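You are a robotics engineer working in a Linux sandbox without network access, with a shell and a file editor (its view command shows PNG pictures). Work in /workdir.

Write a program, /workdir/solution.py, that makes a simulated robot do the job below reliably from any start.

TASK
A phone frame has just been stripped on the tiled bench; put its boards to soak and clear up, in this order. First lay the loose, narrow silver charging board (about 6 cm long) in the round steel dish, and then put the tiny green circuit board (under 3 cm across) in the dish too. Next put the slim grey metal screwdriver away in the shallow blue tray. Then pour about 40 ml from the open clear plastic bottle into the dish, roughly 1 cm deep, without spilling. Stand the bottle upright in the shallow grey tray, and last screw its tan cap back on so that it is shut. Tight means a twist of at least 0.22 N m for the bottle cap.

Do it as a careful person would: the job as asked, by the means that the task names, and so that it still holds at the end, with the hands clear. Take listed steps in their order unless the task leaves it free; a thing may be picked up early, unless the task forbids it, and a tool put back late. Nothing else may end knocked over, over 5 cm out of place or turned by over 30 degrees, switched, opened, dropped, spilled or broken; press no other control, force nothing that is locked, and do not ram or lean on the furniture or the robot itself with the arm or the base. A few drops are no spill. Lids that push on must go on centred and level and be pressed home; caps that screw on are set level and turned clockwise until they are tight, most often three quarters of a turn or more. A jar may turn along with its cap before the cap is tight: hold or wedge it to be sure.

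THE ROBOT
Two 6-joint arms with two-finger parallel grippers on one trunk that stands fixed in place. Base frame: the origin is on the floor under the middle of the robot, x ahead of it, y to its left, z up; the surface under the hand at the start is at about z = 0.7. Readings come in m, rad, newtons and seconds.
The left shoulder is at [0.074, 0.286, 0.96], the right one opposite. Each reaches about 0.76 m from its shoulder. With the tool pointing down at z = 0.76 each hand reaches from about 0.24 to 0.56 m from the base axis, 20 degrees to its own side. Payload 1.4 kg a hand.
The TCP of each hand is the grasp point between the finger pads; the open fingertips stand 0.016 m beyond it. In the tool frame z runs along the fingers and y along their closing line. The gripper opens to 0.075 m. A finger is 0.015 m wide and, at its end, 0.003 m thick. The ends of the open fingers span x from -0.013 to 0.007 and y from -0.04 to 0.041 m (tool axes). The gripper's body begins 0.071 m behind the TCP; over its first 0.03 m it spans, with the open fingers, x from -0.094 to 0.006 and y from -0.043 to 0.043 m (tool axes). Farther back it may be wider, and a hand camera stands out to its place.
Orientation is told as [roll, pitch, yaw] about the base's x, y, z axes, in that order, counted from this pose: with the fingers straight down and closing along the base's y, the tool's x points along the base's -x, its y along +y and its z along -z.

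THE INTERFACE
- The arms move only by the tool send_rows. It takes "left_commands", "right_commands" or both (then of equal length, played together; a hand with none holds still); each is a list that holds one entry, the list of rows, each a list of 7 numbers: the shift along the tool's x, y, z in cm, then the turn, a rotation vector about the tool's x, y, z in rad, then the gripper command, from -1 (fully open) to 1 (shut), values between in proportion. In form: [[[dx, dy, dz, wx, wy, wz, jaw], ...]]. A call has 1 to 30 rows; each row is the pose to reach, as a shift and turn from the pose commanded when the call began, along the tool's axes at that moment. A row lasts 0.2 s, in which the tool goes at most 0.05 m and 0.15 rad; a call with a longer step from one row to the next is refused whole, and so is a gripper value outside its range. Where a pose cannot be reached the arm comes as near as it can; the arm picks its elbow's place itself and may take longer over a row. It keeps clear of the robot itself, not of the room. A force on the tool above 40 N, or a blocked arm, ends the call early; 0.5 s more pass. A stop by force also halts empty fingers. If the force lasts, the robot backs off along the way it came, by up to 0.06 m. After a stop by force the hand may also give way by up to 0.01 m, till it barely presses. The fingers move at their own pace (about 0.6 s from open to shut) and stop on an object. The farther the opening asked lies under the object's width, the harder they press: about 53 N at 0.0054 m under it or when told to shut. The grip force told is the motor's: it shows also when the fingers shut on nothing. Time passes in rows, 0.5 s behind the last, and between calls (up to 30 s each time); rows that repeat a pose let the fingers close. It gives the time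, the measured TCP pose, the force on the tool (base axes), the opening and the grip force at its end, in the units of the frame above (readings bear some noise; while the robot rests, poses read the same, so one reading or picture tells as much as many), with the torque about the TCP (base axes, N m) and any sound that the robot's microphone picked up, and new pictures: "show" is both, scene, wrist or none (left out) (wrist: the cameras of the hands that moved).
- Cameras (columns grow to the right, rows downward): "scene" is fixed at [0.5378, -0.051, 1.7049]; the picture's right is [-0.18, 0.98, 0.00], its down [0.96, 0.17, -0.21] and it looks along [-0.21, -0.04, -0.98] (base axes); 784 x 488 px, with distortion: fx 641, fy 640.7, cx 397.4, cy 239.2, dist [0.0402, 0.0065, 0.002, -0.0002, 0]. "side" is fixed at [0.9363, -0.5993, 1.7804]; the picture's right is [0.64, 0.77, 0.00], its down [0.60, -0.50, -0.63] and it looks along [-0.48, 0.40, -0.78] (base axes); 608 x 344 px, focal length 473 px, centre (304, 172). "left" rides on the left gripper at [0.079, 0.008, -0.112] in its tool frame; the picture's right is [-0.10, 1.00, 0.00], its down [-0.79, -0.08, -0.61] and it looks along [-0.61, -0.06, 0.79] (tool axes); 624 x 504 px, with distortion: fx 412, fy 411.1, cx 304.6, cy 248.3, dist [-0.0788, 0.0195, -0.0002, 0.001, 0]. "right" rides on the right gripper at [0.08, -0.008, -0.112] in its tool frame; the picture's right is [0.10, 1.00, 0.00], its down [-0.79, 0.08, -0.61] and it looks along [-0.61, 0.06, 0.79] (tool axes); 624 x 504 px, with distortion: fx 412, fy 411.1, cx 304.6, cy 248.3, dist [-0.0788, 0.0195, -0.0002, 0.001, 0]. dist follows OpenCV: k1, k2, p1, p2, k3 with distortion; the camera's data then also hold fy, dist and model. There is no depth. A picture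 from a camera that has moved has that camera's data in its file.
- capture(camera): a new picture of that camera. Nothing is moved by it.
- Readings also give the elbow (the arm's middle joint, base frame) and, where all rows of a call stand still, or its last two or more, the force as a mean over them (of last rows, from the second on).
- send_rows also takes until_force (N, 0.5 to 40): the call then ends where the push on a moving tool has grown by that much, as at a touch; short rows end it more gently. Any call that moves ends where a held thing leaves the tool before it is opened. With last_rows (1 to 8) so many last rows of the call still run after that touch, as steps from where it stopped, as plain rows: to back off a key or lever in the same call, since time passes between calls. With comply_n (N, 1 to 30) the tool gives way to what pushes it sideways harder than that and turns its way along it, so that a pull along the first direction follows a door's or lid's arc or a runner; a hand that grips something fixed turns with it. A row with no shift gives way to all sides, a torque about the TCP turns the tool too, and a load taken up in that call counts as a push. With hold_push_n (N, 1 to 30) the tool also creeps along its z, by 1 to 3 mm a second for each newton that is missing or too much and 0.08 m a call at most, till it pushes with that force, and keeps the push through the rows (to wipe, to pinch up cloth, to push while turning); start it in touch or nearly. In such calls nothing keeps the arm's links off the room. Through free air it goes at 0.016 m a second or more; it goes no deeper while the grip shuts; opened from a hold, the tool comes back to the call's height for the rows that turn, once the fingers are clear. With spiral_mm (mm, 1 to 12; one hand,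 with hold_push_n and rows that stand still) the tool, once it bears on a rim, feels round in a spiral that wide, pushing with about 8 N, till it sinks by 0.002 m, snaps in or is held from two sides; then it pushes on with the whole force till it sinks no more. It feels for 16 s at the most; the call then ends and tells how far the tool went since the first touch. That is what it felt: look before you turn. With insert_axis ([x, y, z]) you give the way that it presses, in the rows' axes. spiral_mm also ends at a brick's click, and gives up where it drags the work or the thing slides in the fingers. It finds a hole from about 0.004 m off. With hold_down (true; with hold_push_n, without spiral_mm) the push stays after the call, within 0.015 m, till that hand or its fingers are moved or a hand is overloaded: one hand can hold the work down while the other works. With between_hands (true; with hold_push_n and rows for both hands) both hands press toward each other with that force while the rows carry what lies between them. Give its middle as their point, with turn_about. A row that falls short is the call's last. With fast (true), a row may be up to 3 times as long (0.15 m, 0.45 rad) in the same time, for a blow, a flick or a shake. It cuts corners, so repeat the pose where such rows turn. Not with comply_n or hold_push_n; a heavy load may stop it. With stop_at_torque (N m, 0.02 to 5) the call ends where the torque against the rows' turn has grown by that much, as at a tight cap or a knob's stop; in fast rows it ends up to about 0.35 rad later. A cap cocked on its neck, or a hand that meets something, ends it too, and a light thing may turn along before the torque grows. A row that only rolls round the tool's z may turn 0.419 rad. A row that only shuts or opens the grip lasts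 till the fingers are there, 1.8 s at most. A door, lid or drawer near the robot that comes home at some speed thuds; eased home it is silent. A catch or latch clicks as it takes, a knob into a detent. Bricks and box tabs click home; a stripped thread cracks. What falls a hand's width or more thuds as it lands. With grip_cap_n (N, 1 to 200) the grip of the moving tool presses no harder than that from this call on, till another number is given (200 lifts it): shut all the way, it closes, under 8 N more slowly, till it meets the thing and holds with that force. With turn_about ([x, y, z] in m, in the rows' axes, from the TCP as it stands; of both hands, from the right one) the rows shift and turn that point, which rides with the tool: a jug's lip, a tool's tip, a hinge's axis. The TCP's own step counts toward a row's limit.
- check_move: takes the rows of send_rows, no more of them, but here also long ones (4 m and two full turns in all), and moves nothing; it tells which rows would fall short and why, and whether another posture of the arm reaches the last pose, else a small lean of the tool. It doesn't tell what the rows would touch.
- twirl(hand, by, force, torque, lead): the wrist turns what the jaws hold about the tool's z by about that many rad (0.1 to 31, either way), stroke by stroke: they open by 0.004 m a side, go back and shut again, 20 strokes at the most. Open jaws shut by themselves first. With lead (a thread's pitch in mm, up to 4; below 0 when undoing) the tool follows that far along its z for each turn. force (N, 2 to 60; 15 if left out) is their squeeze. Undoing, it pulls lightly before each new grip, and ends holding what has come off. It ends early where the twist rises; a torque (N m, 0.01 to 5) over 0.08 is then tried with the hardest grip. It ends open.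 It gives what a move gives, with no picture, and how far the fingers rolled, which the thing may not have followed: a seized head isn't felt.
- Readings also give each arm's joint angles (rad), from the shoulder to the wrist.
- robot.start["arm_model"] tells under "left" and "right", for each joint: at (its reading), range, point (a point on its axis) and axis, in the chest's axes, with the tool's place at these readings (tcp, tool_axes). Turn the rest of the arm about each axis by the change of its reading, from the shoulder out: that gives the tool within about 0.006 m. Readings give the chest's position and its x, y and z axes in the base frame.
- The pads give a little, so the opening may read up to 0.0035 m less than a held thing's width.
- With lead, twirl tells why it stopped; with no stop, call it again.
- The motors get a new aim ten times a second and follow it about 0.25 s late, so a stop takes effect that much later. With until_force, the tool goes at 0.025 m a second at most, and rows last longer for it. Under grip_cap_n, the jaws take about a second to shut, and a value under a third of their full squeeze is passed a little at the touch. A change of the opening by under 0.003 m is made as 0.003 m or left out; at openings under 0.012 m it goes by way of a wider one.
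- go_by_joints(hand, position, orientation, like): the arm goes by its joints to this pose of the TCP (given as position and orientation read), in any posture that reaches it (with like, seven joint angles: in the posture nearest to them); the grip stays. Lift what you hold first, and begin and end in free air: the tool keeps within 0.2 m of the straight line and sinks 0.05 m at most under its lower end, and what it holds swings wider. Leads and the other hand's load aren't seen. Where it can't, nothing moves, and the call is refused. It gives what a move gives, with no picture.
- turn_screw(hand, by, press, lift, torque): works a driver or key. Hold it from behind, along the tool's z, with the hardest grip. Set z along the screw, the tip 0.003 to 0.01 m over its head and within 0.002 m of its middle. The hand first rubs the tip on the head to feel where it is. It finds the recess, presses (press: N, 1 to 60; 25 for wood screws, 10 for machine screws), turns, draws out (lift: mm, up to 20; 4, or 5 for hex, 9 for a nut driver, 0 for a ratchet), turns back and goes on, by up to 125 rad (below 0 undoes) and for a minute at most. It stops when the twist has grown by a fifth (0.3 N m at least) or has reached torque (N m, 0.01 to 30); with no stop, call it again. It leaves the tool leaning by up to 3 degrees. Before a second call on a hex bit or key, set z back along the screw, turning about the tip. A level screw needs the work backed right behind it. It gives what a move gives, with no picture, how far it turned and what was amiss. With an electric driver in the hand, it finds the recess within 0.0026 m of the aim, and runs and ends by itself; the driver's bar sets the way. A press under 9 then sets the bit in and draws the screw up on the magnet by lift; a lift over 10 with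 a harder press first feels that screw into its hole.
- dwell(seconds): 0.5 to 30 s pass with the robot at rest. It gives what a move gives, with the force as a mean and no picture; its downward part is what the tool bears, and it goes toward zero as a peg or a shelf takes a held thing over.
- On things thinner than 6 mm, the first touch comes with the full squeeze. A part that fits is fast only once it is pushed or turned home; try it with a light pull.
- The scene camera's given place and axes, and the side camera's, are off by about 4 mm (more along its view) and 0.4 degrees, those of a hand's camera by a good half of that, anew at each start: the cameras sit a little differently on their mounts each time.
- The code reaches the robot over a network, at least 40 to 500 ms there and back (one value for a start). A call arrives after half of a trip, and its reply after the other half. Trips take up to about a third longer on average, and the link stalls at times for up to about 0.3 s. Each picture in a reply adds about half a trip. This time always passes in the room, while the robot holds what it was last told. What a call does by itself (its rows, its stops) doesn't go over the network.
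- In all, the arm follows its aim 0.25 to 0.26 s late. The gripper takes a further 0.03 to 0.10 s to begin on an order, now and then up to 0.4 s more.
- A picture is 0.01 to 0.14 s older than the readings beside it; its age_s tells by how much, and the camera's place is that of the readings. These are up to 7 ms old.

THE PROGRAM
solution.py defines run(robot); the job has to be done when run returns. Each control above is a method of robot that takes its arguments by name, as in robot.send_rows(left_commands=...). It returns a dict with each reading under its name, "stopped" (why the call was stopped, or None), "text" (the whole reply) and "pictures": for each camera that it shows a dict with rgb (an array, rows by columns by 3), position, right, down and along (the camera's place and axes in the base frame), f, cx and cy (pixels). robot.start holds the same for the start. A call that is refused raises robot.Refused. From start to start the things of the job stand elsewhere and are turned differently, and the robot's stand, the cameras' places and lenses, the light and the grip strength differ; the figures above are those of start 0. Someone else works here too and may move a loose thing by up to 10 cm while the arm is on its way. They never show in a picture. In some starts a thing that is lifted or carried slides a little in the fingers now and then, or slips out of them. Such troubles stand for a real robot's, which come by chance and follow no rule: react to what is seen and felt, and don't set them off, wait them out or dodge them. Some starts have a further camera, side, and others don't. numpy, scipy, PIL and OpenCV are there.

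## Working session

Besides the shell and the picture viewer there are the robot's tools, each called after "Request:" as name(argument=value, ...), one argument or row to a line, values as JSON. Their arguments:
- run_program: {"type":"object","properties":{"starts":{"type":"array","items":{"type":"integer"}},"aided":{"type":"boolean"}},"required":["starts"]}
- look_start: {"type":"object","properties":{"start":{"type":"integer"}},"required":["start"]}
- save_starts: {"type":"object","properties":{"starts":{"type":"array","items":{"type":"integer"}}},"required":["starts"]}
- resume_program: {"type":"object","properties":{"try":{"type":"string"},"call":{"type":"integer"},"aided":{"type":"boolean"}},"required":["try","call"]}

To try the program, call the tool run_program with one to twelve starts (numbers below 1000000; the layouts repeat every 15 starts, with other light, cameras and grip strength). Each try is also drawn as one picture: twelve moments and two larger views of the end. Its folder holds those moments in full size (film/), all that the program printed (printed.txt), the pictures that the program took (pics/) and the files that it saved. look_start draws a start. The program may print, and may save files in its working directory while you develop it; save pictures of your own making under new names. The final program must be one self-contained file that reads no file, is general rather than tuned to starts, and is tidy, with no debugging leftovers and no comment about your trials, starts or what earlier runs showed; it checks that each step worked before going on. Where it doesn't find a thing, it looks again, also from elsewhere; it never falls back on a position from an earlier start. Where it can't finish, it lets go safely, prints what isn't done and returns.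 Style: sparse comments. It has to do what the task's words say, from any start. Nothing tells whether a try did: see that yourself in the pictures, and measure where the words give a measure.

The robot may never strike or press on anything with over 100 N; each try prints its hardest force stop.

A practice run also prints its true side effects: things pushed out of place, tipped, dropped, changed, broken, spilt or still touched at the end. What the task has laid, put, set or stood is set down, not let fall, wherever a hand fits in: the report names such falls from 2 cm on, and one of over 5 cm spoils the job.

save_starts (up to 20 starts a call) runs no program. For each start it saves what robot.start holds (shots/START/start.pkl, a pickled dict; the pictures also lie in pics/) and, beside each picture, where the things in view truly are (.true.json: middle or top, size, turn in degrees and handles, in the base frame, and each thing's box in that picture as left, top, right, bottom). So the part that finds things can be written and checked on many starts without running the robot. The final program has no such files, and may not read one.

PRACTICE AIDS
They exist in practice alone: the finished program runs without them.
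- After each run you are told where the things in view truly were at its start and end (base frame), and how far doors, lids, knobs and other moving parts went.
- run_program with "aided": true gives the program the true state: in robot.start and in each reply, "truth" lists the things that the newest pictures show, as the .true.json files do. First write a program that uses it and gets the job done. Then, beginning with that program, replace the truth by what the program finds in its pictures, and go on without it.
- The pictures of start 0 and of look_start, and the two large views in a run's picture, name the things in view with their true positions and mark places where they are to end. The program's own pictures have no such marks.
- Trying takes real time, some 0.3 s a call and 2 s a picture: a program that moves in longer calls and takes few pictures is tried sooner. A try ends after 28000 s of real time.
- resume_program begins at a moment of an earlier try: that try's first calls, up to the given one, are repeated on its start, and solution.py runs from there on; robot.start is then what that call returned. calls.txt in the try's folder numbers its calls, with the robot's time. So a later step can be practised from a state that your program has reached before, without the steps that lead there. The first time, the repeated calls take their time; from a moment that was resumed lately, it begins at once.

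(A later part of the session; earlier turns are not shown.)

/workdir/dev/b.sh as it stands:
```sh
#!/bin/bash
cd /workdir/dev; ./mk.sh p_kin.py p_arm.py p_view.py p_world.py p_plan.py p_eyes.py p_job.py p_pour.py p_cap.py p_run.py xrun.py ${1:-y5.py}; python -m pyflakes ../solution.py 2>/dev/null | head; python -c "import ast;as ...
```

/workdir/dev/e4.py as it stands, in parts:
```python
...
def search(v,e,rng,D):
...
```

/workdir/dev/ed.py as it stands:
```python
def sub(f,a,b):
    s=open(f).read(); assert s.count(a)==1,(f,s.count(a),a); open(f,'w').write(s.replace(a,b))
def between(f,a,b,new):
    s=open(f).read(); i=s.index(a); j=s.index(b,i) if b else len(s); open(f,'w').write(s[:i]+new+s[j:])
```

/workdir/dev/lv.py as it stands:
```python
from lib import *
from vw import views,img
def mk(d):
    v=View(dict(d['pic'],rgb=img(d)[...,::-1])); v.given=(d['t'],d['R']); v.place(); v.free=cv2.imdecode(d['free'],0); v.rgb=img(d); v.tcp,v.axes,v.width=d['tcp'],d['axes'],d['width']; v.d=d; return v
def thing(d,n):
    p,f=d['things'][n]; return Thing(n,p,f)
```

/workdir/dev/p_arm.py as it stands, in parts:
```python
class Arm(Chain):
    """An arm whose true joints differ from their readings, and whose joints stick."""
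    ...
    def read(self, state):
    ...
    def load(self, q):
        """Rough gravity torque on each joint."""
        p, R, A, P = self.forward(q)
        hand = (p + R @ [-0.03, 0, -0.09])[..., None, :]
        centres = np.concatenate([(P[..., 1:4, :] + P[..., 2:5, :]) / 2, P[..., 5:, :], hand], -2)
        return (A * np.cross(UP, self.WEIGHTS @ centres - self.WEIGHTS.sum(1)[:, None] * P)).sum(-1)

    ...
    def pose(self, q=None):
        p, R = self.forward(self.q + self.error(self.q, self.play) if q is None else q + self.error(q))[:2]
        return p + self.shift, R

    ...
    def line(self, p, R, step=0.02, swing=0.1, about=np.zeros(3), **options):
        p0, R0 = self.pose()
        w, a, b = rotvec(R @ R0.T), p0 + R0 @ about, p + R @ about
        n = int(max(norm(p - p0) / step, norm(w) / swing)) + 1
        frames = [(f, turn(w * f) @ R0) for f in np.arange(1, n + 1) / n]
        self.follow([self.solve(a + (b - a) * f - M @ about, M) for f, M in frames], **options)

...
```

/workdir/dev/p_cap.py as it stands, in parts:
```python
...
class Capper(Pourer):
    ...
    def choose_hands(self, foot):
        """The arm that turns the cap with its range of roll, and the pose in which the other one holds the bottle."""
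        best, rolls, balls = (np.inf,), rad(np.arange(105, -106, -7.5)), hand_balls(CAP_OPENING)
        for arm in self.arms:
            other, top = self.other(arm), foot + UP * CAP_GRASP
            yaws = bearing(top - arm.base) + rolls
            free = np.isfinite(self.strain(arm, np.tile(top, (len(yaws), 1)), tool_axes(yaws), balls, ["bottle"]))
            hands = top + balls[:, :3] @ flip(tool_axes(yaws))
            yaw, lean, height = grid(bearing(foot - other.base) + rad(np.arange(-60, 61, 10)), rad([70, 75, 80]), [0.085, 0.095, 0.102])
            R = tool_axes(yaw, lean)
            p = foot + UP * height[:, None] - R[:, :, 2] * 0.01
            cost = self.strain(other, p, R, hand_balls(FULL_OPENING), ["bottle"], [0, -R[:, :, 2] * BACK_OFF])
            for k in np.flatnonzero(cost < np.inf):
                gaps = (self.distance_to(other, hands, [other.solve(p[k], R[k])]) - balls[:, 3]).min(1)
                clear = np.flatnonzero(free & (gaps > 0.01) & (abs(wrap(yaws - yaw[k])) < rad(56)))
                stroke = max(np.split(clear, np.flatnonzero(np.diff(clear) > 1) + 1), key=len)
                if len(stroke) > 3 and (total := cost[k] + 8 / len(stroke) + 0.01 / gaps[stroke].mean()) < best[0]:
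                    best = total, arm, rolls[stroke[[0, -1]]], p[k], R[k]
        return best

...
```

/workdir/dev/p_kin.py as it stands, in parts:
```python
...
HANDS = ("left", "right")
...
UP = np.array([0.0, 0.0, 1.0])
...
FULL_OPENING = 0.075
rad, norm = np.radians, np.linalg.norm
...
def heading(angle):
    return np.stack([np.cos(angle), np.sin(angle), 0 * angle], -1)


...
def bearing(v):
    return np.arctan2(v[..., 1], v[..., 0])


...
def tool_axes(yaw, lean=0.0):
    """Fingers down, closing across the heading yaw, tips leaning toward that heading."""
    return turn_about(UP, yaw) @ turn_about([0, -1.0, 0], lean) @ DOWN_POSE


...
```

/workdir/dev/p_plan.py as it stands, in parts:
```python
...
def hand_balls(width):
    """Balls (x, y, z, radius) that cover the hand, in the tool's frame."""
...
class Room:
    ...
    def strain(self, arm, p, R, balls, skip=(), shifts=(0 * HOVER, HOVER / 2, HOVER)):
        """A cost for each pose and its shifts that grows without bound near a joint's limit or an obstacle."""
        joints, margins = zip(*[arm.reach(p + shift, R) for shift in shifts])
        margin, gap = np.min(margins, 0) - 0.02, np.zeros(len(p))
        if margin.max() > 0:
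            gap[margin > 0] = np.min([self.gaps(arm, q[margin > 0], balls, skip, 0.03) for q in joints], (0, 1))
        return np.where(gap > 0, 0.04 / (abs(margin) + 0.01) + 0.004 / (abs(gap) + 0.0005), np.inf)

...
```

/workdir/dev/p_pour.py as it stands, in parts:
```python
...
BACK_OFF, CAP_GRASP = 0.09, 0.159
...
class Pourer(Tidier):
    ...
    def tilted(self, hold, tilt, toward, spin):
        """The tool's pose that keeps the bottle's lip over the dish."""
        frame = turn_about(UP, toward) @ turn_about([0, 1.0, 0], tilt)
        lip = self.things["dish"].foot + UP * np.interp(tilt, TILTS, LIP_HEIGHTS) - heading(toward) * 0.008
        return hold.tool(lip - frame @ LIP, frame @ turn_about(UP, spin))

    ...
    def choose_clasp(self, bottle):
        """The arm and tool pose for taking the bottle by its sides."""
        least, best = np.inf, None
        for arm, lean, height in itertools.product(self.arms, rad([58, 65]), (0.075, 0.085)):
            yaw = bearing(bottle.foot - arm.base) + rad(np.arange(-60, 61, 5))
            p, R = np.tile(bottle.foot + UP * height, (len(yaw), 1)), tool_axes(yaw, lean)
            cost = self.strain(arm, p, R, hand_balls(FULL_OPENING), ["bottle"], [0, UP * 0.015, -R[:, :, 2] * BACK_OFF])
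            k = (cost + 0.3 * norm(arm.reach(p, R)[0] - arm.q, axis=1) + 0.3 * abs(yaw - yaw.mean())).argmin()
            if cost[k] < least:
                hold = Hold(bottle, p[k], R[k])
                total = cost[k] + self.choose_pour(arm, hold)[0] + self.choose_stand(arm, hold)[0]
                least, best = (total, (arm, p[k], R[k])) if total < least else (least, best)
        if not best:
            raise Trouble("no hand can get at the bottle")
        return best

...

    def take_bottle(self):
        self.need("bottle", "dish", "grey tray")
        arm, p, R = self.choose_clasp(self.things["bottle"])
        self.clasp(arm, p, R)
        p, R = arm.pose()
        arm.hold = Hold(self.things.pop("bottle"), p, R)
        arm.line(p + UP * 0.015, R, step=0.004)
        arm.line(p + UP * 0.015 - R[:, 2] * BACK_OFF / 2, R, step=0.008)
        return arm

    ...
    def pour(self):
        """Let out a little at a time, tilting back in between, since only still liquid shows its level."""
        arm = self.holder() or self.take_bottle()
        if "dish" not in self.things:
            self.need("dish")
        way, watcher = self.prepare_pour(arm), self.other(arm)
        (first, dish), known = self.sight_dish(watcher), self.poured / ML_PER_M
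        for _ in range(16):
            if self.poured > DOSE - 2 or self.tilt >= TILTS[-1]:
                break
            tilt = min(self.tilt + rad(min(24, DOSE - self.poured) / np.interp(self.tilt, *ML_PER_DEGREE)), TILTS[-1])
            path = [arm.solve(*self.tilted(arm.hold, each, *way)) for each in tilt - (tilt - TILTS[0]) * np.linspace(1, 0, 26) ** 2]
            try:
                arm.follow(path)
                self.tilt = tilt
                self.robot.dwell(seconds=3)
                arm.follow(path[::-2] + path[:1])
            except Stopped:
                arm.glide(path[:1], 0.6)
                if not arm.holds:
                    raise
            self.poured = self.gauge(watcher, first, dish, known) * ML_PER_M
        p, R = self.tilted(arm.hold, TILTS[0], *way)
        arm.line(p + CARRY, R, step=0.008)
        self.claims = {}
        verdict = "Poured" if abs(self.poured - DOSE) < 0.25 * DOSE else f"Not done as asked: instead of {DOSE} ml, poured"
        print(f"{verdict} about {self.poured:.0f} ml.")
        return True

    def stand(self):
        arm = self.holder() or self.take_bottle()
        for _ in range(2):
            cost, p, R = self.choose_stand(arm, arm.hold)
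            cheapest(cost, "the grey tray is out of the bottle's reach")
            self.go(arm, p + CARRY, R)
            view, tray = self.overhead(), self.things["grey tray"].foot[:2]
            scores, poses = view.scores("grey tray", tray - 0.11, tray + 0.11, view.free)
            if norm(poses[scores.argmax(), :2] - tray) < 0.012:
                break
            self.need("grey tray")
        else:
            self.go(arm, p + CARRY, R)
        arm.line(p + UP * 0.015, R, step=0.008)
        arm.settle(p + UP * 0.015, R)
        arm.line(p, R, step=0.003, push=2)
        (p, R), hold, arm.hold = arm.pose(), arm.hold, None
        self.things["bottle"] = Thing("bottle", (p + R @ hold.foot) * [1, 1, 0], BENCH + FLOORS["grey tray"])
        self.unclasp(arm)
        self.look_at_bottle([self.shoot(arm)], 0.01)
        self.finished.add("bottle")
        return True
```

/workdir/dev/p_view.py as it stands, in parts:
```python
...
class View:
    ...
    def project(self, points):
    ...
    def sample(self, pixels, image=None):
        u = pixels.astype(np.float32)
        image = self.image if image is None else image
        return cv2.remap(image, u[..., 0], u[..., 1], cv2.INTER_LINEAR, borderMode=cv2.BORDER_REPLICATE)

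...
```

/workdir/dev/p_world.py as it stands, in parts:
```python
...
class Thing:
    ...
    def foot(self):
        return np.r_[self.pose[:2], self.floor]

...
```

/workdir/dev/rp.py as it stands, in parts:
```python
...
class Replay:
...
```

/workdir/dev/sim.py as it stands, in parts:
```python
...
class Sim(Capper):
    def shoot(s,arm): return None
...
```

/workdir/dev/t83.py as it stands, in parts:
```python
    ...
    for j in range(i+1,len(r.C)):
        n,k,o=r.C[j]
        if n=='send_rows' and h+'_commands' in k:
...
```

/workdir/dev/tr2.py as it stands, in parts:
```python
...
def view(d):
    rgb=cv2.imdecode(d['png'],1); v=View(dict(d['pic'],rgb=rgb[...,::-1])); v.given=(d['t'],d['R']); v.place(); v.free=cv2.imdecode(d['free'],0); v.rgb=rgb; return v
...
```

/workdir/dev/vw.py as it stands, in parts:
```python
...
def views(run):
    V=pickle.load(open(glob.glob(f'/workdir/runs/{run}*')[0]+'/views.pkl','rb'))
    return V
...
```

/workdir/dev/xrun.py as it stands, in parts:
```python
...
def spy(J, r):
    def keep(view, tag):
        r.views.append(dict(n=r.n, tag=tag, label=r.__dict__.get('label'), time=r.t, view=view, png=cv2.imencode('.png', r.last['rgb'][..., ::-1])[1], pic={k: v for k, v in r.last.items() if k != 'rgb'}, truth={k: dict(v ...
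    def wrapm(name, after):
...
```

View /tmp/a.png

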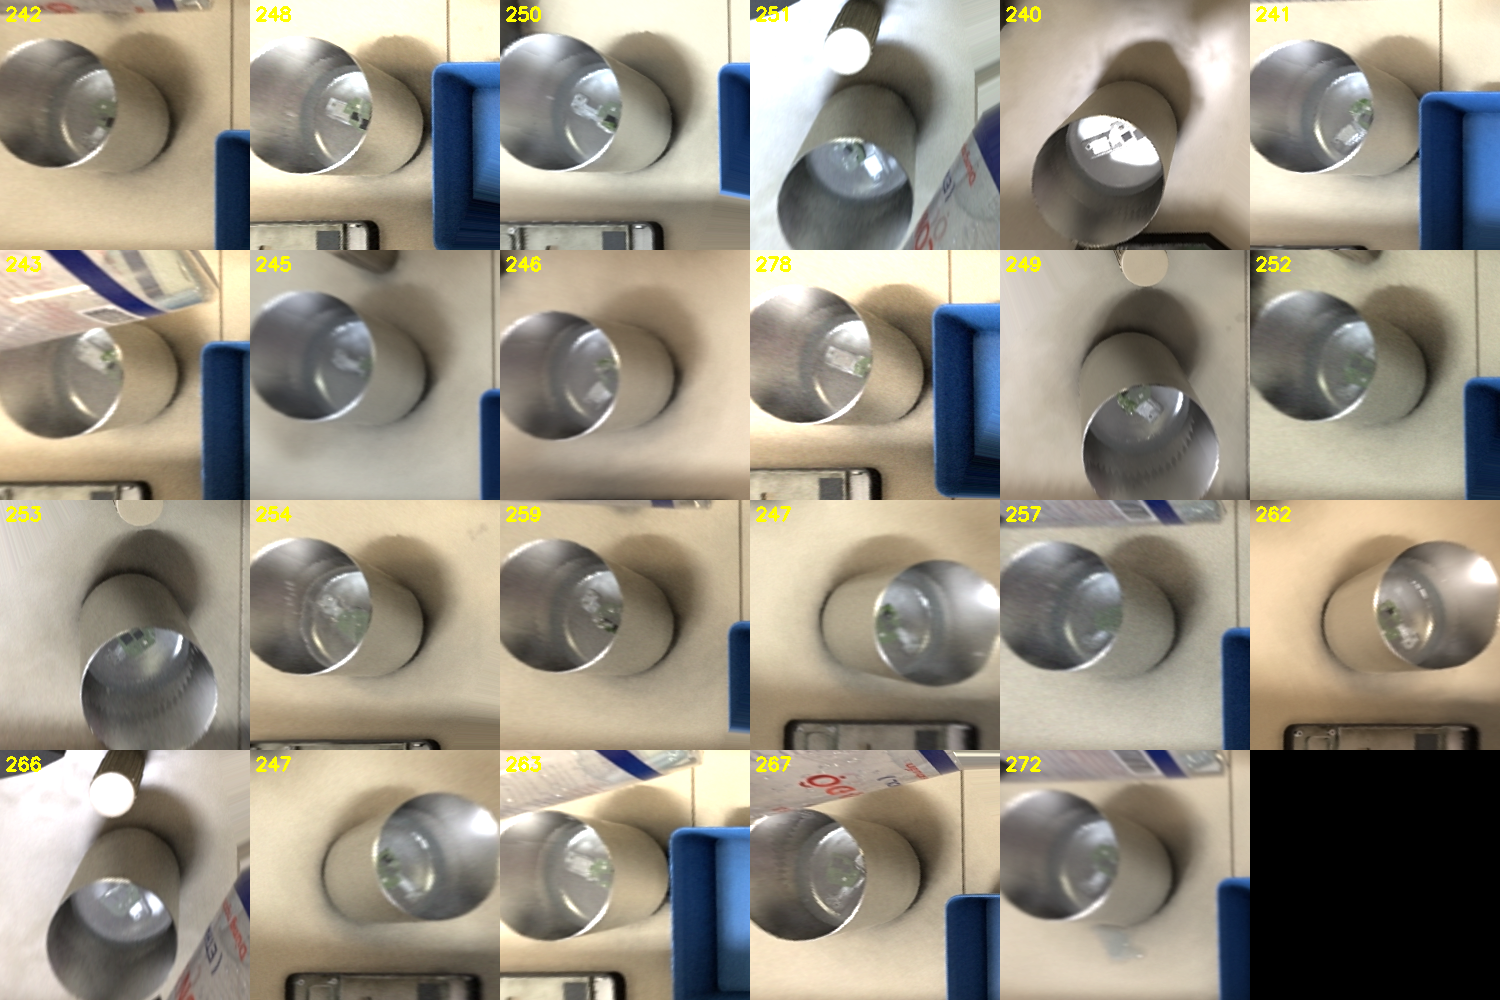

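```bash
cd /workdir/dev; sed -i "s/        n,k,o=r.C\[j\]/        n,k,o=r.C[j]; o=dict(o); tt=o['t']=o.get('t',locals().get('tt',t0))/" t83.py; python t83.py 052_start242 055_start241 055_start245 056_start252 056_start259 057_start262 057_start266 058_start267 055_start240 056_start253; python - <<'E'
from rp import *
r=Replay('058_start272'); ims=[]
G=[j+2 for j,(n,k,o) in enumerate(r.C) if n=='dwell' and k['seconds']==1.5]
for n in G[::2]:
    v=mk(r.V[n]); c=np.r_[v.d['things']['dish'][0][:2],.7]
    x,y=np.meshgrid(np.arange(-.1,.1,.0008),np.arange(-.1,.1,.0008),indexing='ij')
    im=v.sample(v.project(c+np.dstack([x,y,0*x])),v.rgb); im=np.uint8(np.clip(im*(150/np.median(im)),0,255)); cv2.putText(im,str(n),(5,20),0,.6,(0,255,255),2); ims.append(im)
while len(ims)%5: ims.append(ims[0]*0)
cv2.imwrite('/tmp/a.png',np.vstack([np.hstack(ims[i:i+5]) for i in range(0,len(ims),5)]))
E
grep depth ../runs/058_start272/notes.txt | awk 'NR%2' | tr '\n' ';'
```

```text
242 9s [-1  0  1](y0.0) 37s [-2  3 -3](y0.1) 59s w69.1(t93) 81s w68.6(t60) 83s [-2  1 -6](y0.1) 188s [1 0 3](y0.0)
241 9s [0 0 0](y-0.0) 17s [ 1 -3  0](y-0.0) 38s w68.6(t90) 46s w68.3(t59) 69s w67.7(t94) 78s [ 1 -8 -2](y-0.0) 190s w67.0(t0) 190s [  0 -13   5](y0.0)
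245 9s [0 0 0](y-0.0) 20s [-2 -4  0](y0.0) 102s [-3 -3 -5](y0.0) 169s w67.2(t60) 187s [0 1 4](y-0.0)
252 9s [1 0 0](y-0.0) 16s w67.9(t59) 16s [-7  1 -1](y-0.0) 120s w67.6(t101) 129s [-7  2 -5](y-0.0) 182s [-1  2  3](y0.0)
259 9s [ 0 -1  0](y0.0) 15s [-11  -6   0](y0.3) 114s w68.1(t101) 150s w67.5(t108) 175s w67.2(t59) 177s [-12  -5  -7](y0.3) 193s [ 0  4 10](y0.0)
262 19s [-3 -3  1](y0.0) 154s w69.1(t104) 174s w67.9(t105) 192s w67.3(t106) 202s [-3 -8  1](y0.0)
266 10s w68.6(t59) 18s [-4 -4 -1](y0.3) 176s w67.1(t59) 178s [-4 -7 -2](y0.3) 199s [-1 -9  0](y0.0)
267 4s w67.5(t1) 15s [-26   0  -2](y0.0) 29s [-20   2   0](y0.0) 44s [-26   1  -4](y0.0) 203s [-20   5   3](y-0.0)
240 12s [0 0 0](y0.0) 22s [-4  0  1](y0.0) 172s [ 0 -2  1](y0.0)
253 13s [0 0 0](y0.0) 25s [ 3  0 -1](y0.0) 148s w67.4(t104) 178s [ 0 -4  0](y0.0)
[124 333s] depth 0.7 tilt 90.0 ml 3;[134 364s] depth 0.0 tilt 94.0 ml 0;[144 395s] depth 0.0 tilt 98.0 ml 0;[154 426s] depth 3.4 tilt 103.0 ml 16;[161 443s] depth 7.8 tilt 106.8 ml 37;[168 461s] depth 8.7 tilt 107.6 ml 41;
```

View /tmp/a.png

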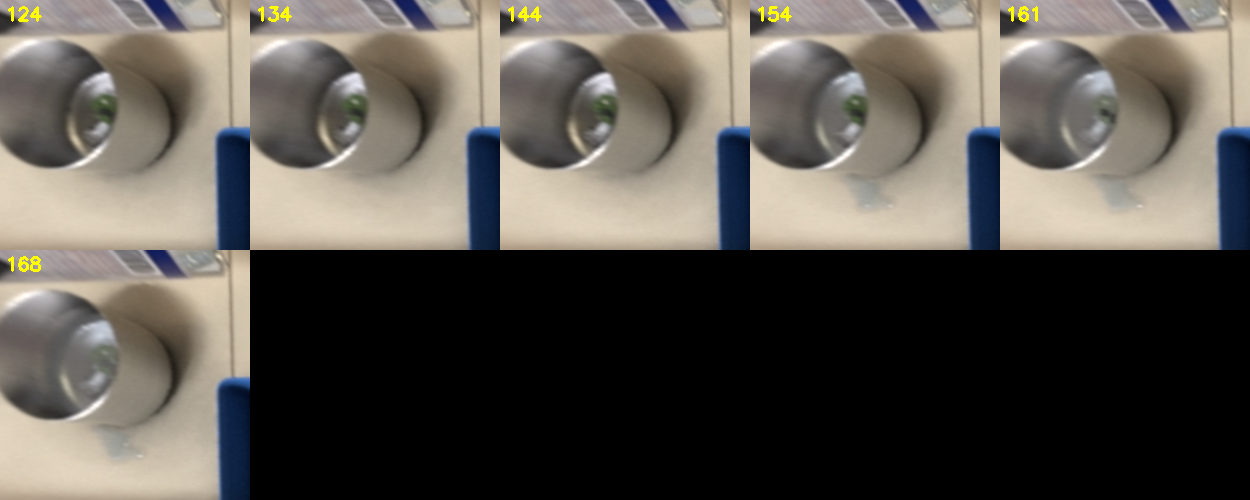

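```bash
cd /workdir/dev; cat > t84.py <<'E'
from rp import *
import re
for d in sorted(glob.glob('/workdir/runs/%s*'%sys.argv[1])):
    r=Replay(os.path.basename(d)); A={h:Arm(r,h) for h in HANDS}
    m=re.search(r'calib \[(.*?)\] \[(.*?)\]',open(d+'/notes.txt').read())
    for h,g in zip(HANDS,m.groups()): A[h].offset[:]=rad(np.array(g.split(),float))
    I=[(i,'left' if 'left_commands' in k else 'right') for i,(n,k,o) in enumerate(r.C) if n=='send_rows' and k.get('grip_cap_n')==200 and .06<o[('left' if 'left_commands' in k else 'right')+'_grip_width']<.072]
    D=[j for j,(n,k,o) in enumerate(r.C) if n=='dwell' and k['seconds']==3]
    if not D: continue
    i,h=I[0]; a=A[h]; a.read(r.C[i][2]); p,R=a.pose(); ax=R.T@UP; out=[]
    for j in D[-3:]:
        a.read(r.C[j+1][2]); p,R=a.pose(); T={t['name']:t for t in r.C[j+3][2]['truth']}
        if 'alcohol bottle' not in T: continue
        loc=(np.array(T['alcohol bottle']['centre'])-p)@R
        a.read(r.C[j][2]); p,R=a.pose(); u=R@ax; mouth=p+R@loc+u*.078; f=heading(bearing(u)); lip=mouth+np.cross(np.cross(UP,f),u)*.012
        e=lip-np.r_[T['steel alcohol dish']['centre'][:2],.7]
        out.append('t%.0f %s'%(deg(np.arccos(u[2])),np.int32(np.round(np.array([e@f,e@np.cross(UP,f),e[2]])*1e3))))
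    print(d[-3:],'spin %.0f'%deg(np.arcsin(R[2,1])),*out)
E
python t84.py "05[25678]"
```

```text
242 spin 9 t106 [-7  0 56] t112 [-7  0 58] t115 [-9  0 59]
248 spin 29 t99 [-9 -1 61] t102 [-11  -2  62] t104 [-9 -1 62]
250 spin 29 t100 [-15  -3  54] t103 [-16  -3  55] t105 [-15  -2  56]
251 spin 19 t99 [-10   2  55] t101 [-11   4  55] t104 [-10   1  54]
240 spin -0 t99 [-6  1 60] t102 [-10   1  62] t103 [-10   1  62]
241 spin -0 t105 [-3 -2 59] t109 [-2 -1 59] t111 [-3 -1 60]
243 spin 9 t105 [-4 -3 61] t107 [-7 -4 62] t108 [-5 -5 61]
245 spin 0 t102 [-8  3 56] t105 [-11   2  58] t112 [-12   3  60]
246 spin -9 t105 [-9  5 55] t106 [-13   6  59] t107 [-14   8  57]
278 spin 28 t102 [-8 -4 60] t105 [-9 -4 60] t106 [-9 -6 59]
249 spin -0 t101 [-4  5 57] t105 [-6  5 60] t106 [-8  5 58]
252 spin -0 t101 [-11  -3  60] t105 [-12  -4  60] t111 [-14  -3  63]
253 spin 0 t99 [-9  1 55] t102 [-10   0  54] t104 [-10   1  53]
254 spin 9 t102 [-12  -7  53] t106 [-13  -6  53] t111 [-13  -5  56]
259 spin 19 t105 [-8 -4 67] t108 [-7 -2 70] t110 [-8  0 71]
247 spin -0 t99 [-8  0 60] t102 [-8 -1 60] t103 [-9  0 59]
257 spin 1 t105 [-11  -3  59] t109 [-12  -3  60] t111 [-11  -2  59]
262 spin -0 t104 [-6 -1 62] t105 [-6 -1 64] t106 [-5 -2 66]
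266 spin 18 t101 [-5  1 59] t105 [-5  1 59] t105 [-5  0 66]
247 spin -0 t98 [-3  1 60] t101 [-5  0 60] t102 [-6  2 60]
263 spin 19 t99 [-14  -2  60] t102 [-13  -1  57] t105 [-15  -3  56]
267 spin 0 t101 [-28  -2  63] t106 [-29  -3  66] t110 [-29  -2  68]
272 spin 0 t101 [-10  -3  55] t105 [-10  -3  54] t106 [-11  -2  54]
```

```bash
cd /workdir/dev; python - <<'E'
from ed import *
sub('p_pour.py',"heading(toward) * 0.008","heading(toward) * 0.013")
sub('p_pour.py',"rad([58, 65]), (0.075, 0.085)):","rad([58, 65]), (0.07, 0.08)):")
sub('p_pour.py','''            p, R = np.tile(bottle.foot + UP * height, (len(yaw), 1)), tool_axes(yaw, lean)
            cost = self.strain(arm, p, R, hand_balls(FULL_OPENING), ["bottle"], [0, UP * 0.015, -R[:, :, 2] * BACK_OFF])
''','''            R = tool_axes(yaw, lean)
            p = bottle.foot + UP * height + R[:, :, 2] * 0.006
            cost = 50 * height + self.strain(arm, p, R, hand_balls(FULL_OPENING), ["bottle"], [0, UP * 0.015, -R[:, :, 2] * BACK_OFF])
''')
sub('p_pour.py','''        arm.line(p + UP * 0.015, R, step=0.004)
        arm.line(p + UP * 0.015 - R[:, 2] * BACK_OFF / 2, R, step=0.008)
''','''        self.check_grip(arm)
        arm.line(p + UP * 0.015, R, step=0.004)
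        arm.line(p + UP * 0.015 - R[:, 2] * BACK_OFF / 2, R, step=0.008)
        self.check_grip(arm)
''')
sub('p_pour.py','''            tilt = min(self.tilt''','''            self.check_grip(arm)
            tilt = min(self.tilt''')
sub('p_pour.py','''        arm.line(p + UP * 0.015, R, step=0.008)
        arm.settle''','''        self.check_grip(arm)
        arm.line(p + UP * 0.015, R, step=0.008)
        arm.settle''')
sub('p_pour.py','''    def take_bottle(self):''','''    def check_grip(self, arm):
        self.shoot(arm)

    def take_bottle(self):''')
sub('xrun.py',"things={k:","hold=view.arm and view.arm.hold and (view.arm.hold.name, view.arm.hold.foot.copy(), view.arm.hold.axes.copy()), things={k:")
E
./b.sh; ALL=1 OMP_NUM_THREADS=1 timeout 500 python sim.py "range(15)" | cut -c1-200 | tail -20
```

```text
0 3s right watch d 0.38 slope 30 {'0 ml.': 1} {}
1 4s right watch d 0.34 slope 30 {'0 ml.': 1} {}
2 4s right watch d 0.38 slope 30 {'0 ml.': 1} {}
3 4s right watch d 0.34 slope 30 {'0 ml.': 1} {}
4 4s right watch d 0.34 slope 30 {'0 ml.': 1} {}
5 4s right watch d 0.38 slope 30 {'0 ml.': 1} {}
6 4s right watch d 0.34 slope 30 {'0 ml.': 1} {}
7 4s left watch d 0.38 slope 30 {'0 ml.': 1} {}
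8 5s right watch d 0.38 slope 30 {'drag charger': 1, '0 ml.': 1} {}
9 4s right watch d 0.38 slope 30 {'0 ml.': 1} {}
10 3s right watch d 0.30 slope 30 {'0 ml.': 1} {}
11 4s right watch d 0.34 slope 30 {'drag chip': 1, '0 ml.': 1} {}
12 5s right watch d 0.38 slope 30 {'drag chip': 1, '0 ml.': 1} {}
13 5s right watch d 0.34 slope 30 {'0 ml.': 1} {}
14 4s right watch d 0.38 slope 30 {'0 ml.': 1} {}
```

Request:
run_program(
  starts=[1006,1007,1009,259,241],
  aided=true,
)

```text
start 1006: the program ran to its end; ended at 642 s after 274 calls; force stops 0; side effects: none; picture: runs/060_start1006/film.png
truly, at the start (base frame, m): charging board middle [0.343, 0.184, 0.702], turned 65.0 degrees; dish top [0.42, 0.032, 0.704], turned -11.0 degrees; small circuit board middle [0.289, 0.127, 0.701], turned 68.0 degrees; steel alcohol dish middle [0.42, 0.032, 0.716], turned -11.0 degrees; grey precision screwdriver middle [0.245, 0.183, 0.704], turned -8.0 degrees; board tray top [0.47, 0.19, 0.702], turned -90.0 degrees; alcohol bottle middle [0.565, -0.203, 0.778], turned 98.0 degrees; scrap tray top [0.374, -0.211, 0.702], turned 143.0 degrees; bottle cap middle [0.29, -0.01, 0.711], turned -90.0 degrees; blue board tray middle [0.47, 0.19, 0.712], turned -90.0 degrees; grey scrap tray middle [0.374, -0.211, 0.712], turned 143.0 degrees; foil tape strip middle [0.534, -0.012, 0.702], turned -90.0 degrees; empty red can middle [0.516, 0.404, 0.768], turned -132.0 degrees; foil tape tail middle [0.554, -0.012, 0.702], turned to -0.2 degrees (shut 0.0, open 100.0); foil tape tail middle [0.57, -0.012, 0.702], turned to 0.2 degrees (shut 0.0, open 100.0); stripped phone frame middle [0.55, -0.05, 0.703], turned -90.0 degrees
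truly, at the end (base frame, m): charging board middle [0.424, 0.03, 0.706], turned 30.0 degrees; dish top [0.42, 0.032, 0.704], turned -11.0 degrees; small circuit board middle [0.418, 0.031, 0.709], turned 69.0 degrees; steel alcohol dish middle [0.42, 0.032, 0.716], turned -11.0 degrees; grey precision screwdriver middle [0.466, 0.187, 0.706], turned 70.0 degrees; board tray top [0.472, 0.189, 0.702], turned -90.0 degrees; alcohol bottle middle [0.365, -0.21, 0.78], turned 99.0 degrees; scrap tray top [0.374, -0.211, 0.702], turned 143.0 degrees; bottle cap middle [0.365, -0.21, 0.85], turned 15.0 degrees; empty red can middle [0.516, 0.404, 0.768], turned -132.0 degrees; grey scrap tray middle [0.374, -0.211, 0.712], turned 143.0 degrees; narrow charger lead tip middle [0.543, -0.493, 0.703], turned 179.0 degrees; blue board tray middle [0.472, 0.189, 0.712], turned -90.0 degrees; sponge middle [0.38, -0.758, 0.716]
truly, parts that move: foil tape tail turns from 0 (shut) to 100 (open) degrees: -0.2 at the start, -0.2 to -0.2 on the way, -0.2 at the end; foil tape tail turns from 0 (shut) to 100 (open) degrees: 0.2 at the start, 0.2 to 0.2 on the way, 0.2 at the end; far board catch slides from 0 (shut) to 1 (open) mm: -0 at the start, -0 to -0 on the way, -0 at the end; near board catch slides from 0 (shut) to 1 (open) mm: -0 at the start, -0 to -0 on the way, -0 at the end; foil tape tail turns from 0 (shut) to 100 (open) degrees: -0.2 at the start, -0.2 to -0.2 on the way, -0.2 at the end
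Poured about 40 ml.

start 1007: the program ran to its end; ended at 636 s after 272 calls; force stops 0; side effects: none; picture: runs/060_start1007/film.png
truly, at the start (base frame, m): charging board middle [0.277, 0.058, 0.702], turned -78.0 degrees; dish top [0.441, -0.006, 0.704], turned 129.0 degrees; small circuit board middle [0.31, 0.193, 0.701], turned 140.0 degrees; steel alcohol dish middle [0.441, -0.006, 0.716], turned 129.0 degrees; grey precision screwdriver middle [0.35, 0.237, 0.704], turned -20.0 degrees; board tray top [0.52, 0.19, 0.702], turned -90.0 degrees; alcohol bottle middle [0.586, -0.181, 0.778], turned 163.0 degrees; scrap tray top [0.407, -0.229, 0.702], turned -73.0 degrees; bottle cap middle [0.34, -0.01, 0.711], turned -90.0 degrees; grey scrap tray middle [0.407, -0.229, 0.712], turned -73.0 degrees; blue board tray middle [0.52, 0.19, 0.712], turned -90.0 degrees; foil tape strip middle [0.584, -0.012, 0.702], turned -90.0 degrees; stripped phone frame middle [0.6, -0.05, 0.703], turned -90.0 degrees; foil tape tail middle [0.604, -0.012, 0.702], turned to -0.2 degrees (shut 0.0, open 100.0); empty red can middle [0.566, 0.404, 0.768], turned -132.0 degrees; foil tape tail middle [0.62, -0.012, 0.702], turned to 0.2 degrees (shut 0.0, open 100.0)
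truly, at the end (base frame, m): charging board middle [0.437, -0.002, 0.706], turned -90.0 degrees; dish top [0.441, -0.002, 0.704], turned 129.0 degrees; small circuit board middle [0.439, 0.007, 0.708], turned 88.0 degrees; steel alcohol dish middle [0.441, -0.002, 0.716], turned 129.0 degrees; grey precision screwdriver middle [0.52, 0.192, 0.706], turned -70.0 degrees; board tray top [0.52, 0.19, 0.702], turned -90.0 degrees; alcohol bottle middle [0.392, -0.226, 0.78], turned 151.0 degrees; scrap tray top [0.407, -0.229, 0.702], turned -73.0 degrees; bottle cap middle [0.392, -0.226, 0.85], turned -2.0 degrees; grey scrap tray middle [0.407, -0.229, 0.712], turned -73.0 degrees; empty red can middle [0.566, 0.404, 0.768], turned -132.0 degrees
truly, parts that move: foil tape tail turns from 0 (shut) to 100 (open) degrees: -0.2 at the start, -0.2 to -0.2 on the way, -0.2 at the end; foil tape tail turns from 0 (shut) to 100 (open) degrees: 0.2 at the start, 0.2 to 0.2 on the way, 0.2 at the end; near board catch slides from 0 (shut) to 1 (open) mm: -0 at the start, -0 to -0 on the way, -0 at the end; far board catch slides from 0 (shut) to 1 (open) mm: -0 at the start, -0 to -0 on the way, -0 at the end; foil tape tail turns from 0 (shut) to 100 (open) degrees: -0.2 at the start, -0.2 to -0.2 on the way, -0.2 at the end
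Poured about 39 ml.

start 1009: the program ran to its end; ended at 652 s after 281 calls; force stops 0; side effects: none; picture: runs/060_start1009/film.png
truly, at the start (base frame, m): charging board middle [0.351, 0.145, 0.702], turned 121.0 degrees; dish top [0.449, 0.091, 0.704], turned 64.0 degrees; small circuit board middle [0.324, 0.197, 0.701], turned 99.0 degrees; steel alcohol dish middle [0.449, 0.091, 0.716], turned 64.0 degrees; grey precision screwdriver middle [0.38, 0.282, 0.704], turned 151.0 degrees; board tray top [0.52, 0.29, 0.702], turned -90.0 degrees; alcohol bottle middle [0.587, -0.184, 0.778], turned 6.0 degrees; scrap tray top [0.382, -0.128, 0.702], turned 18.0 degrees; bottle cap middle [0.34, 0.09, 0.711], turned -90.0 degrees; grey scrap tray middle [0.382, -0.128, 0.712], turned 18.0 degrees; blue board tray middle [0.52, 0.29, 0.712], turned -90.0 degrees; foil tape strip middle [0.584, 0.088, 0.702], turned -90.0 degrees; foil tape tail middle [0.604, 0.088, 0.702], turned to -0.2 degrees (shut 0.0, open 100.0); foil tape tail middle [0.62, 0.088, 0.702], turned to 0.2 degrees (shut 0.0, open 100.0); stripped phone frame middle [0.6, 0.05, 0.703], turned -90.0 degrees; empty red can middle [0.566, 0.504, 0.768], turned -132.0 degrees
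truly, at the end (base frame, m): charging board middle [0.448, 0.089, 0.706], turned 140.0 degrees; dish top [0.449, 0.091, 0.704], turned 64.0 degrees; small circuit board middle [0.45, 0.101, 0.707], turned 78.0 degrees; steel alcohol dish middle [0.449, 0.091, 0.716], turned 64.0 degrees; grey precision screwdriver middle [0.513, 0.296, 0.706], turned 110.0 degrees; board tray top [0.52, 0.29, 0.702], turned -90.0 degrees; alcohol bottle middle [0.368, -0.137, 0.78], turned 59.0 degrees; scrap tray top [0.382, -0.128, 0.702], turned 17.0 degrees; bottle cap middle [0.368, -0.137, 0.85], turned -20.0 degrees; sponge middle [0.43, -0.658, 0.716]; empty red can middle [0.566, 0.504, 0.768], turned -132.0 degrees; blue phone cover middle [0.325, -0.745, 0.711], turned 0.0 degrees; blue board tray middle [0.52, 0.29, 0.712], turned -90.0 degrees; blue donor phone middle [0.325, -0.745, 0.706], turned 0.0 degrees; grey scrap tray middle [0.382, -0.128, 0.712], turned 17.0 degrees; donor phone screen middle [0.325, -0.745, 0.701], slid to 0.0001 (shut 0.0, open 0.001)
truly, parts that move: foil tape tail turns from 0 (shut) to 100 (open) degrees: -0.2 at the start, -0.2 to -0.2 on the way, -0.2 at the end; foil tape tail turns from 0 (shut) to 100 (open) degrees: 0.2 at the start, 0.2 to 0.2 on the way, 0.2 at the end; far board catch slides from 0 (shut) to 1 (open) mm: -0 at the start, -0 to -0 on the way, -0 at the end; near board catch slides from 0 (shut) to 1 (open) mm: -0 at the start, -0 to -0 on the way, -0 at the end; curved tweezers arm turns from 0 (shut) to 4 (open) degrees: -0 at the start, -0 to -0 on the way, -0 at the end; foil tape tail turns from 0 (shut) to 100 (open) degrees: -0.2 at the start, -0.2 to -0.2 on the way, -0.2 at the end; donor phone screen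 slides from 0 (shut) to 1 (open) mm: 0.1 at the start, 0.1 to 0.1 on the way, 0.1 at the end
Poured about 39 ml.

start 259: the program ran to its end; ended at 695 s after 290 calls; force stops 0; side effects: none; picture: runs/060_start259/film.png
truly, at the start (base frame, m): charging board middle [0.351, 0.145, 0.702], turned 121.0 degrees; dish top [0.449, 0.091, 0.704], turned 64.0 degrees; small circuit board middle [0.324, 0.197, 0.701], turned 99.0 degrees; steel alcohol dish middle [0.449, 0.091, 0.716], turned 64.0 degrees; grey precision screwdriver middle [0.38, 0.282, 0.704], turned 151.0 degrees; board tray top [0.52, 0.29, 0.702], turned -90.0 degrees; alcohol bottle middle [0.587, -0.184, 0.778], turned 6.0 degrees; scrap tray top [0.382, -0.128, 0.702], turned 18.0 degrees; bottle cap middle [0.34, 0.09, 0.711], turned -90.0 degrees; grey scrap tray middle [0.382, -0.128, 0.712], turned 18.0 degrees; blue board tray middle [0.52, 0.29, 0.712], turned -90.0 degrees; foil tape strip middle [0.584, 0.088, 0.702], turned -90.0 degrees; foil tape tail middle [0.604, 0.088, 0.702], turned to -0.2 degrees (shut 0.0, open 100.0); stripped phone frame middle [0.6, 0.05, 0.703], turned -90.0 degrees; foil tape tail middle [0.62, 0.088, 0.702], turned to 0.2 degrees (shut 0.0, open 100.0)
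truly, at the end (base frame, m): charging board middle [0.448, 0.094, 0.706], turned 143.0 degrees; dish top [0.45, 0.092, 0.704], turned 67.0 degrees; small circuit board middle [0.448, 0.095, 0.708], turned 79.0 degrees; steel alcohol dish middle [0.45, 0.092, 0.716], turned 67.0 degrees; grey precision screwdriver middle [0.518, 0.294, 0.706], turned 111.0 degrees; board tray top [0.52, 0.29, 0.702], turned -90.0 degrees; alcohol bottle middle [0.375, -0.105, 0.78], turned 67.0 degrees; scrap tray top [0.382, -0.128, 0.702], turned 17.0 degrees; bottle cap middle [0.375, -0.105, 0.85], turned -10.0 degrees; sponge middle [0.43, -0.658, 0.716]; empty red can middle [0.566, 0.504, 0.768], turned -132.0 degrees; blue phone cover middle [0.325, -0.745, 0.711], turned 0.0 degrees; blue donor phone middle [0.325, -0.745, 0.706], turned 0.0 degrees; blue board tray middle [0.52, 0.29, 0.712], turned -90.0 degrees; donor phone screen middle [0.325, -0.745, 0.701], slid to 0.0001 (shut 0.0, open 0.001); grey scrap tray middle [0.382, -0.128, 0.712], turned 17.0 degrees
truly, parts that move: foil tape tail turns from 0 (shut) to 100 (open) degrees: -0.2 at the start, -0.2 to -0.2 on the way, -0.2 at the end; foil tape tail turns from 0 (shut) to 100 (open) degrees: 0.2 at the start, 0.2 to 0.2 on the way, 0.2 at the end; far board catch slides from 0 (shut) to 1 (open) mm: -0 at the start, -0 to -0 on the way, -0 at the end; near board catch slides from 0 (shut) to 1 (open) mm: -0 at the start, -0 to -0 on the way, -0 at the end; foil tape tail turns from 0 (shut) to 100 (open) degrees: -0.2 at the start, -0.2 to -0.2 on the way, -0.2 at the end; donor phone screen slides from 0 (shut) to 1 (open) mm: 0.1 at the start, 0.1 to 0.1 on the way, 0.1 at the end
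Trying again: the chip is not between the fingers.
Poured about 39 ml.

start 241: the program ran to its end; ended at 666 s after 287 calls; force stops 0; side effects: none; picture: runs/060_start241/film.png
truly, at the start (base frame, m): charging board middle [0.343, 0.184, 0.702], turned 65.0 degrees; dish top [0.42, 0.032, 0.704], turned -11.0 degrees; small circuit board middle [0.289, 0.127, 0.701], turned 68.0 degrees; steel alcohol dish middle [0.42, 0.032, 0.716], turned -11.0 degrees; grey precision screwdriver middle [0.245, 0.183, 0.704], turned -8.0 degrees; board tray top [0.47, 0.19, 0.702], turned -90.0 degrees; alcohol bottle middle [0.565, -0.203, 0.778], turned 98.0 degrees; scrap tray top [0.374, -0.211, 0.702], turned 143.0 degrees; grey scrap tray middle [0.374, -0.211, 0.712], turned 143.0 degrees; bottle cap middle [0.29, -0.01, 0.711], turned -90.0 degrees; blue board tray middle [0.47, 0.19, 0.712], turned -90.0 degrees; stripped phone frame middle [0.55, -0.05, 0.703], turned -90.0 degrees; foil tape strip middle [0.534, -0.012, 0.702], turned -90.0 degrees; empty red can middle [0.516, 0.404, 0.768], turned -132.0 degrees; foil tape tail middle [0.554, -0.012, 0.702], turned to -0.2 degrees (shut 0.0, open 100.0); foil tape tail middle [0.57, -0.012, 0.702], turned to 0.2 degrees (shut 0.0, open 100.0)
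truly, at the end (base frame, m): charging board middle [0.416, 0.034, 0.706], turned 40.0 degrees; dish top [0.419, 0.032, 0.704], turned -11.0 degrees; small circuit board middle [0.419, 0.037, 0.708], turned 69.0 degrees; steel alcohol dish middle [0.419, 0.032, 0.716], turned -11.0 degrees; grey precision screwdriver middle [0.469, 0.193, 0.706], turned 70.0 degrees; board tray top [0.472, 0.189, 0.702], turned -90.0 degrees; alcohol bottle middle [0.347, -0.226, 0.78], turned 154.0 degrees; scrap tray top [0.374, -0.211, 0.702], turned 143.0 degrees; bottle cap middle [0.347, -0.226, 0.85], turned 46.0 degrees; empty red can middle [0.516, 0.404, 0.768], turned -132.0 degrees; grey scrap tray middle [0.374, -0.211, 0.712], turned 143.0 degrees; narrow charger lead tip middle [0.543, -0.493, 0.703], turned 179.0 degrees; blue board tray middle [0.472, 0.189, 0.712], turned -90.0 degrees; sponge middle [0.38, -0.758, 0.716]
truly, parts that move: foil tape tail turns from 0 (shut) to 100 (open) degrees: -0.2 at the start, -0.2 to -0.2 on the way, -0.2 at the end; foil tape tail turns from 0 (shut) to 100 (open) degrees: 0.2 at the start, 0.2 to 0.2 on the way, 0.2 at the end; near board catch slides from 0 (shut) to 1 (open) mm: -0 at the start, -0 to -0 on the way, -0 at the end; far board catch slides from 0 (shut) to 1 (open) mm: -0 at the start, -0 to -0 on the way, -0 at the end; foil tape tail turns from 0 (shut) to 100 (open) degrees: -0.2 at the start, -0.2 to -0.2 on the way, -0.2 at the end
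Poured about 39 ml.
```

```bash
cd /workdir/dev; python t82.py 060; python t83.py 060_start1006 060_start1007 060_start1009 060_start259 060_start241; for d in ../runs/060*; do grep depth $d/notes.txt | awk 'NR%2{printf "%s/%s ",$6,$8}'; echo; done; python - <<'E'
from rp import *
rows=[]
for d in sorted(glob.glob('/workdir/runs/060*')):
    V=[v for v in pickle.load(open(d+'/views.pkl','rb')) if v.get('hold') and v['hold'][0]=='bottle']
    rows.append(np.hstack([cv2.resize(img(v)[:400,112:512],None,fx=.7,fy=.7) for v in (V[0],V[1],V[2],V[-2],V[-1])]))
cv2.imwrite('/tmp/a.png',np.vstack(rows))
E
```

```text
60_start1006 r z78 lean58 F58 w68.0>66.6 [ 0  1 -1] +0 [3 6 5] -3 [ 2 -4  2] +3 [ 2 -4  2] +3
60_start1007 r z70 lean58 F57 w68.4>67.6 [0 0 0] +0 [-4 -1  2] +1 [1 1 3] +0 [1 1 3] +0
60_start1009 r z62 lean59 F54 w67.2>66.5 [0 0 0] +0 [ 6  0 -9] -3 [ 7  1 -7] +0 [ 7  1 -7] +0
060_start241 r z78 lean58 F57 w68.3>65.7 [0 1 3] +0 [ 8 -9  7] +6 [  6 -15   1] +6 [  6 -15   1] +6
060_start259 r z62 lean58 F54 w67.2>66.9 [0 0 0] +0 [-14   5  -9] -5 [-6  3  1] +11 [-6  5 -6] +11
006 0s [0 1 0](y0.0) 11s w67.0(t64) 18s [ 4  6 -3](y-0.0) 180s w66.6(t25) 183s [ 2 -4  3](y0.0)
007 194s [0 0 0](y-0.0) 15s [-3  0  1](y0.0) 129s w68.0(t60) 182s [1 1 0](y0.0) 189s w67.6(t1)
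009 200s [0 0 0](y0.0) 17s [ 3  0 -3](y-0.3) 73s w66.7(t95) 98s [ 6  0 -3](y-0.3) 182s [ 9  0 -1](y-0.3)
259 178s [0 0 0](y-0.0) 4s w67.5(t2) 4s [-17   2   0](y0.0) 17s [-13   5  -3](y-0.3) 152s w67.2(t112) 194s [-16   6   3](y-0.0) 208s [-15   6   7](y0.0) 214s w66.9(t1) 214s [-6  3 11](y0.0)
241 270s [0 1 0](y-0.0) 18s [ 1 -3  0](y-0.0) 26s w67.3(t88) 42s w66.7(t90) 51s [ 1 -8  1](y-0.0) 72s w66.0(t94) 82s [ 7 -9  5](y-0.0) 95s w65.7(t59) 242s [  6 -15   6](y0.0)
90.0/0 94.0/0 98.0/0 103.0/0 106.8/12 112.7/40 
90.0/3 94.0/3 98.0/0 100.3/12 103.0/32 104.3/36 
90.0/0 94.0/0 98.0/0 103.0/0 106.8/21 111.5/34 113.5/39 
90.0/0 94.0/0 98.0/16 100.3/29 101.5/31 103.6/35 105.2/37 106.3/39 
90.0/0 94.0/0 98.0/0 103.0/0 106.8/6 112.7/32 115.9/39 
```

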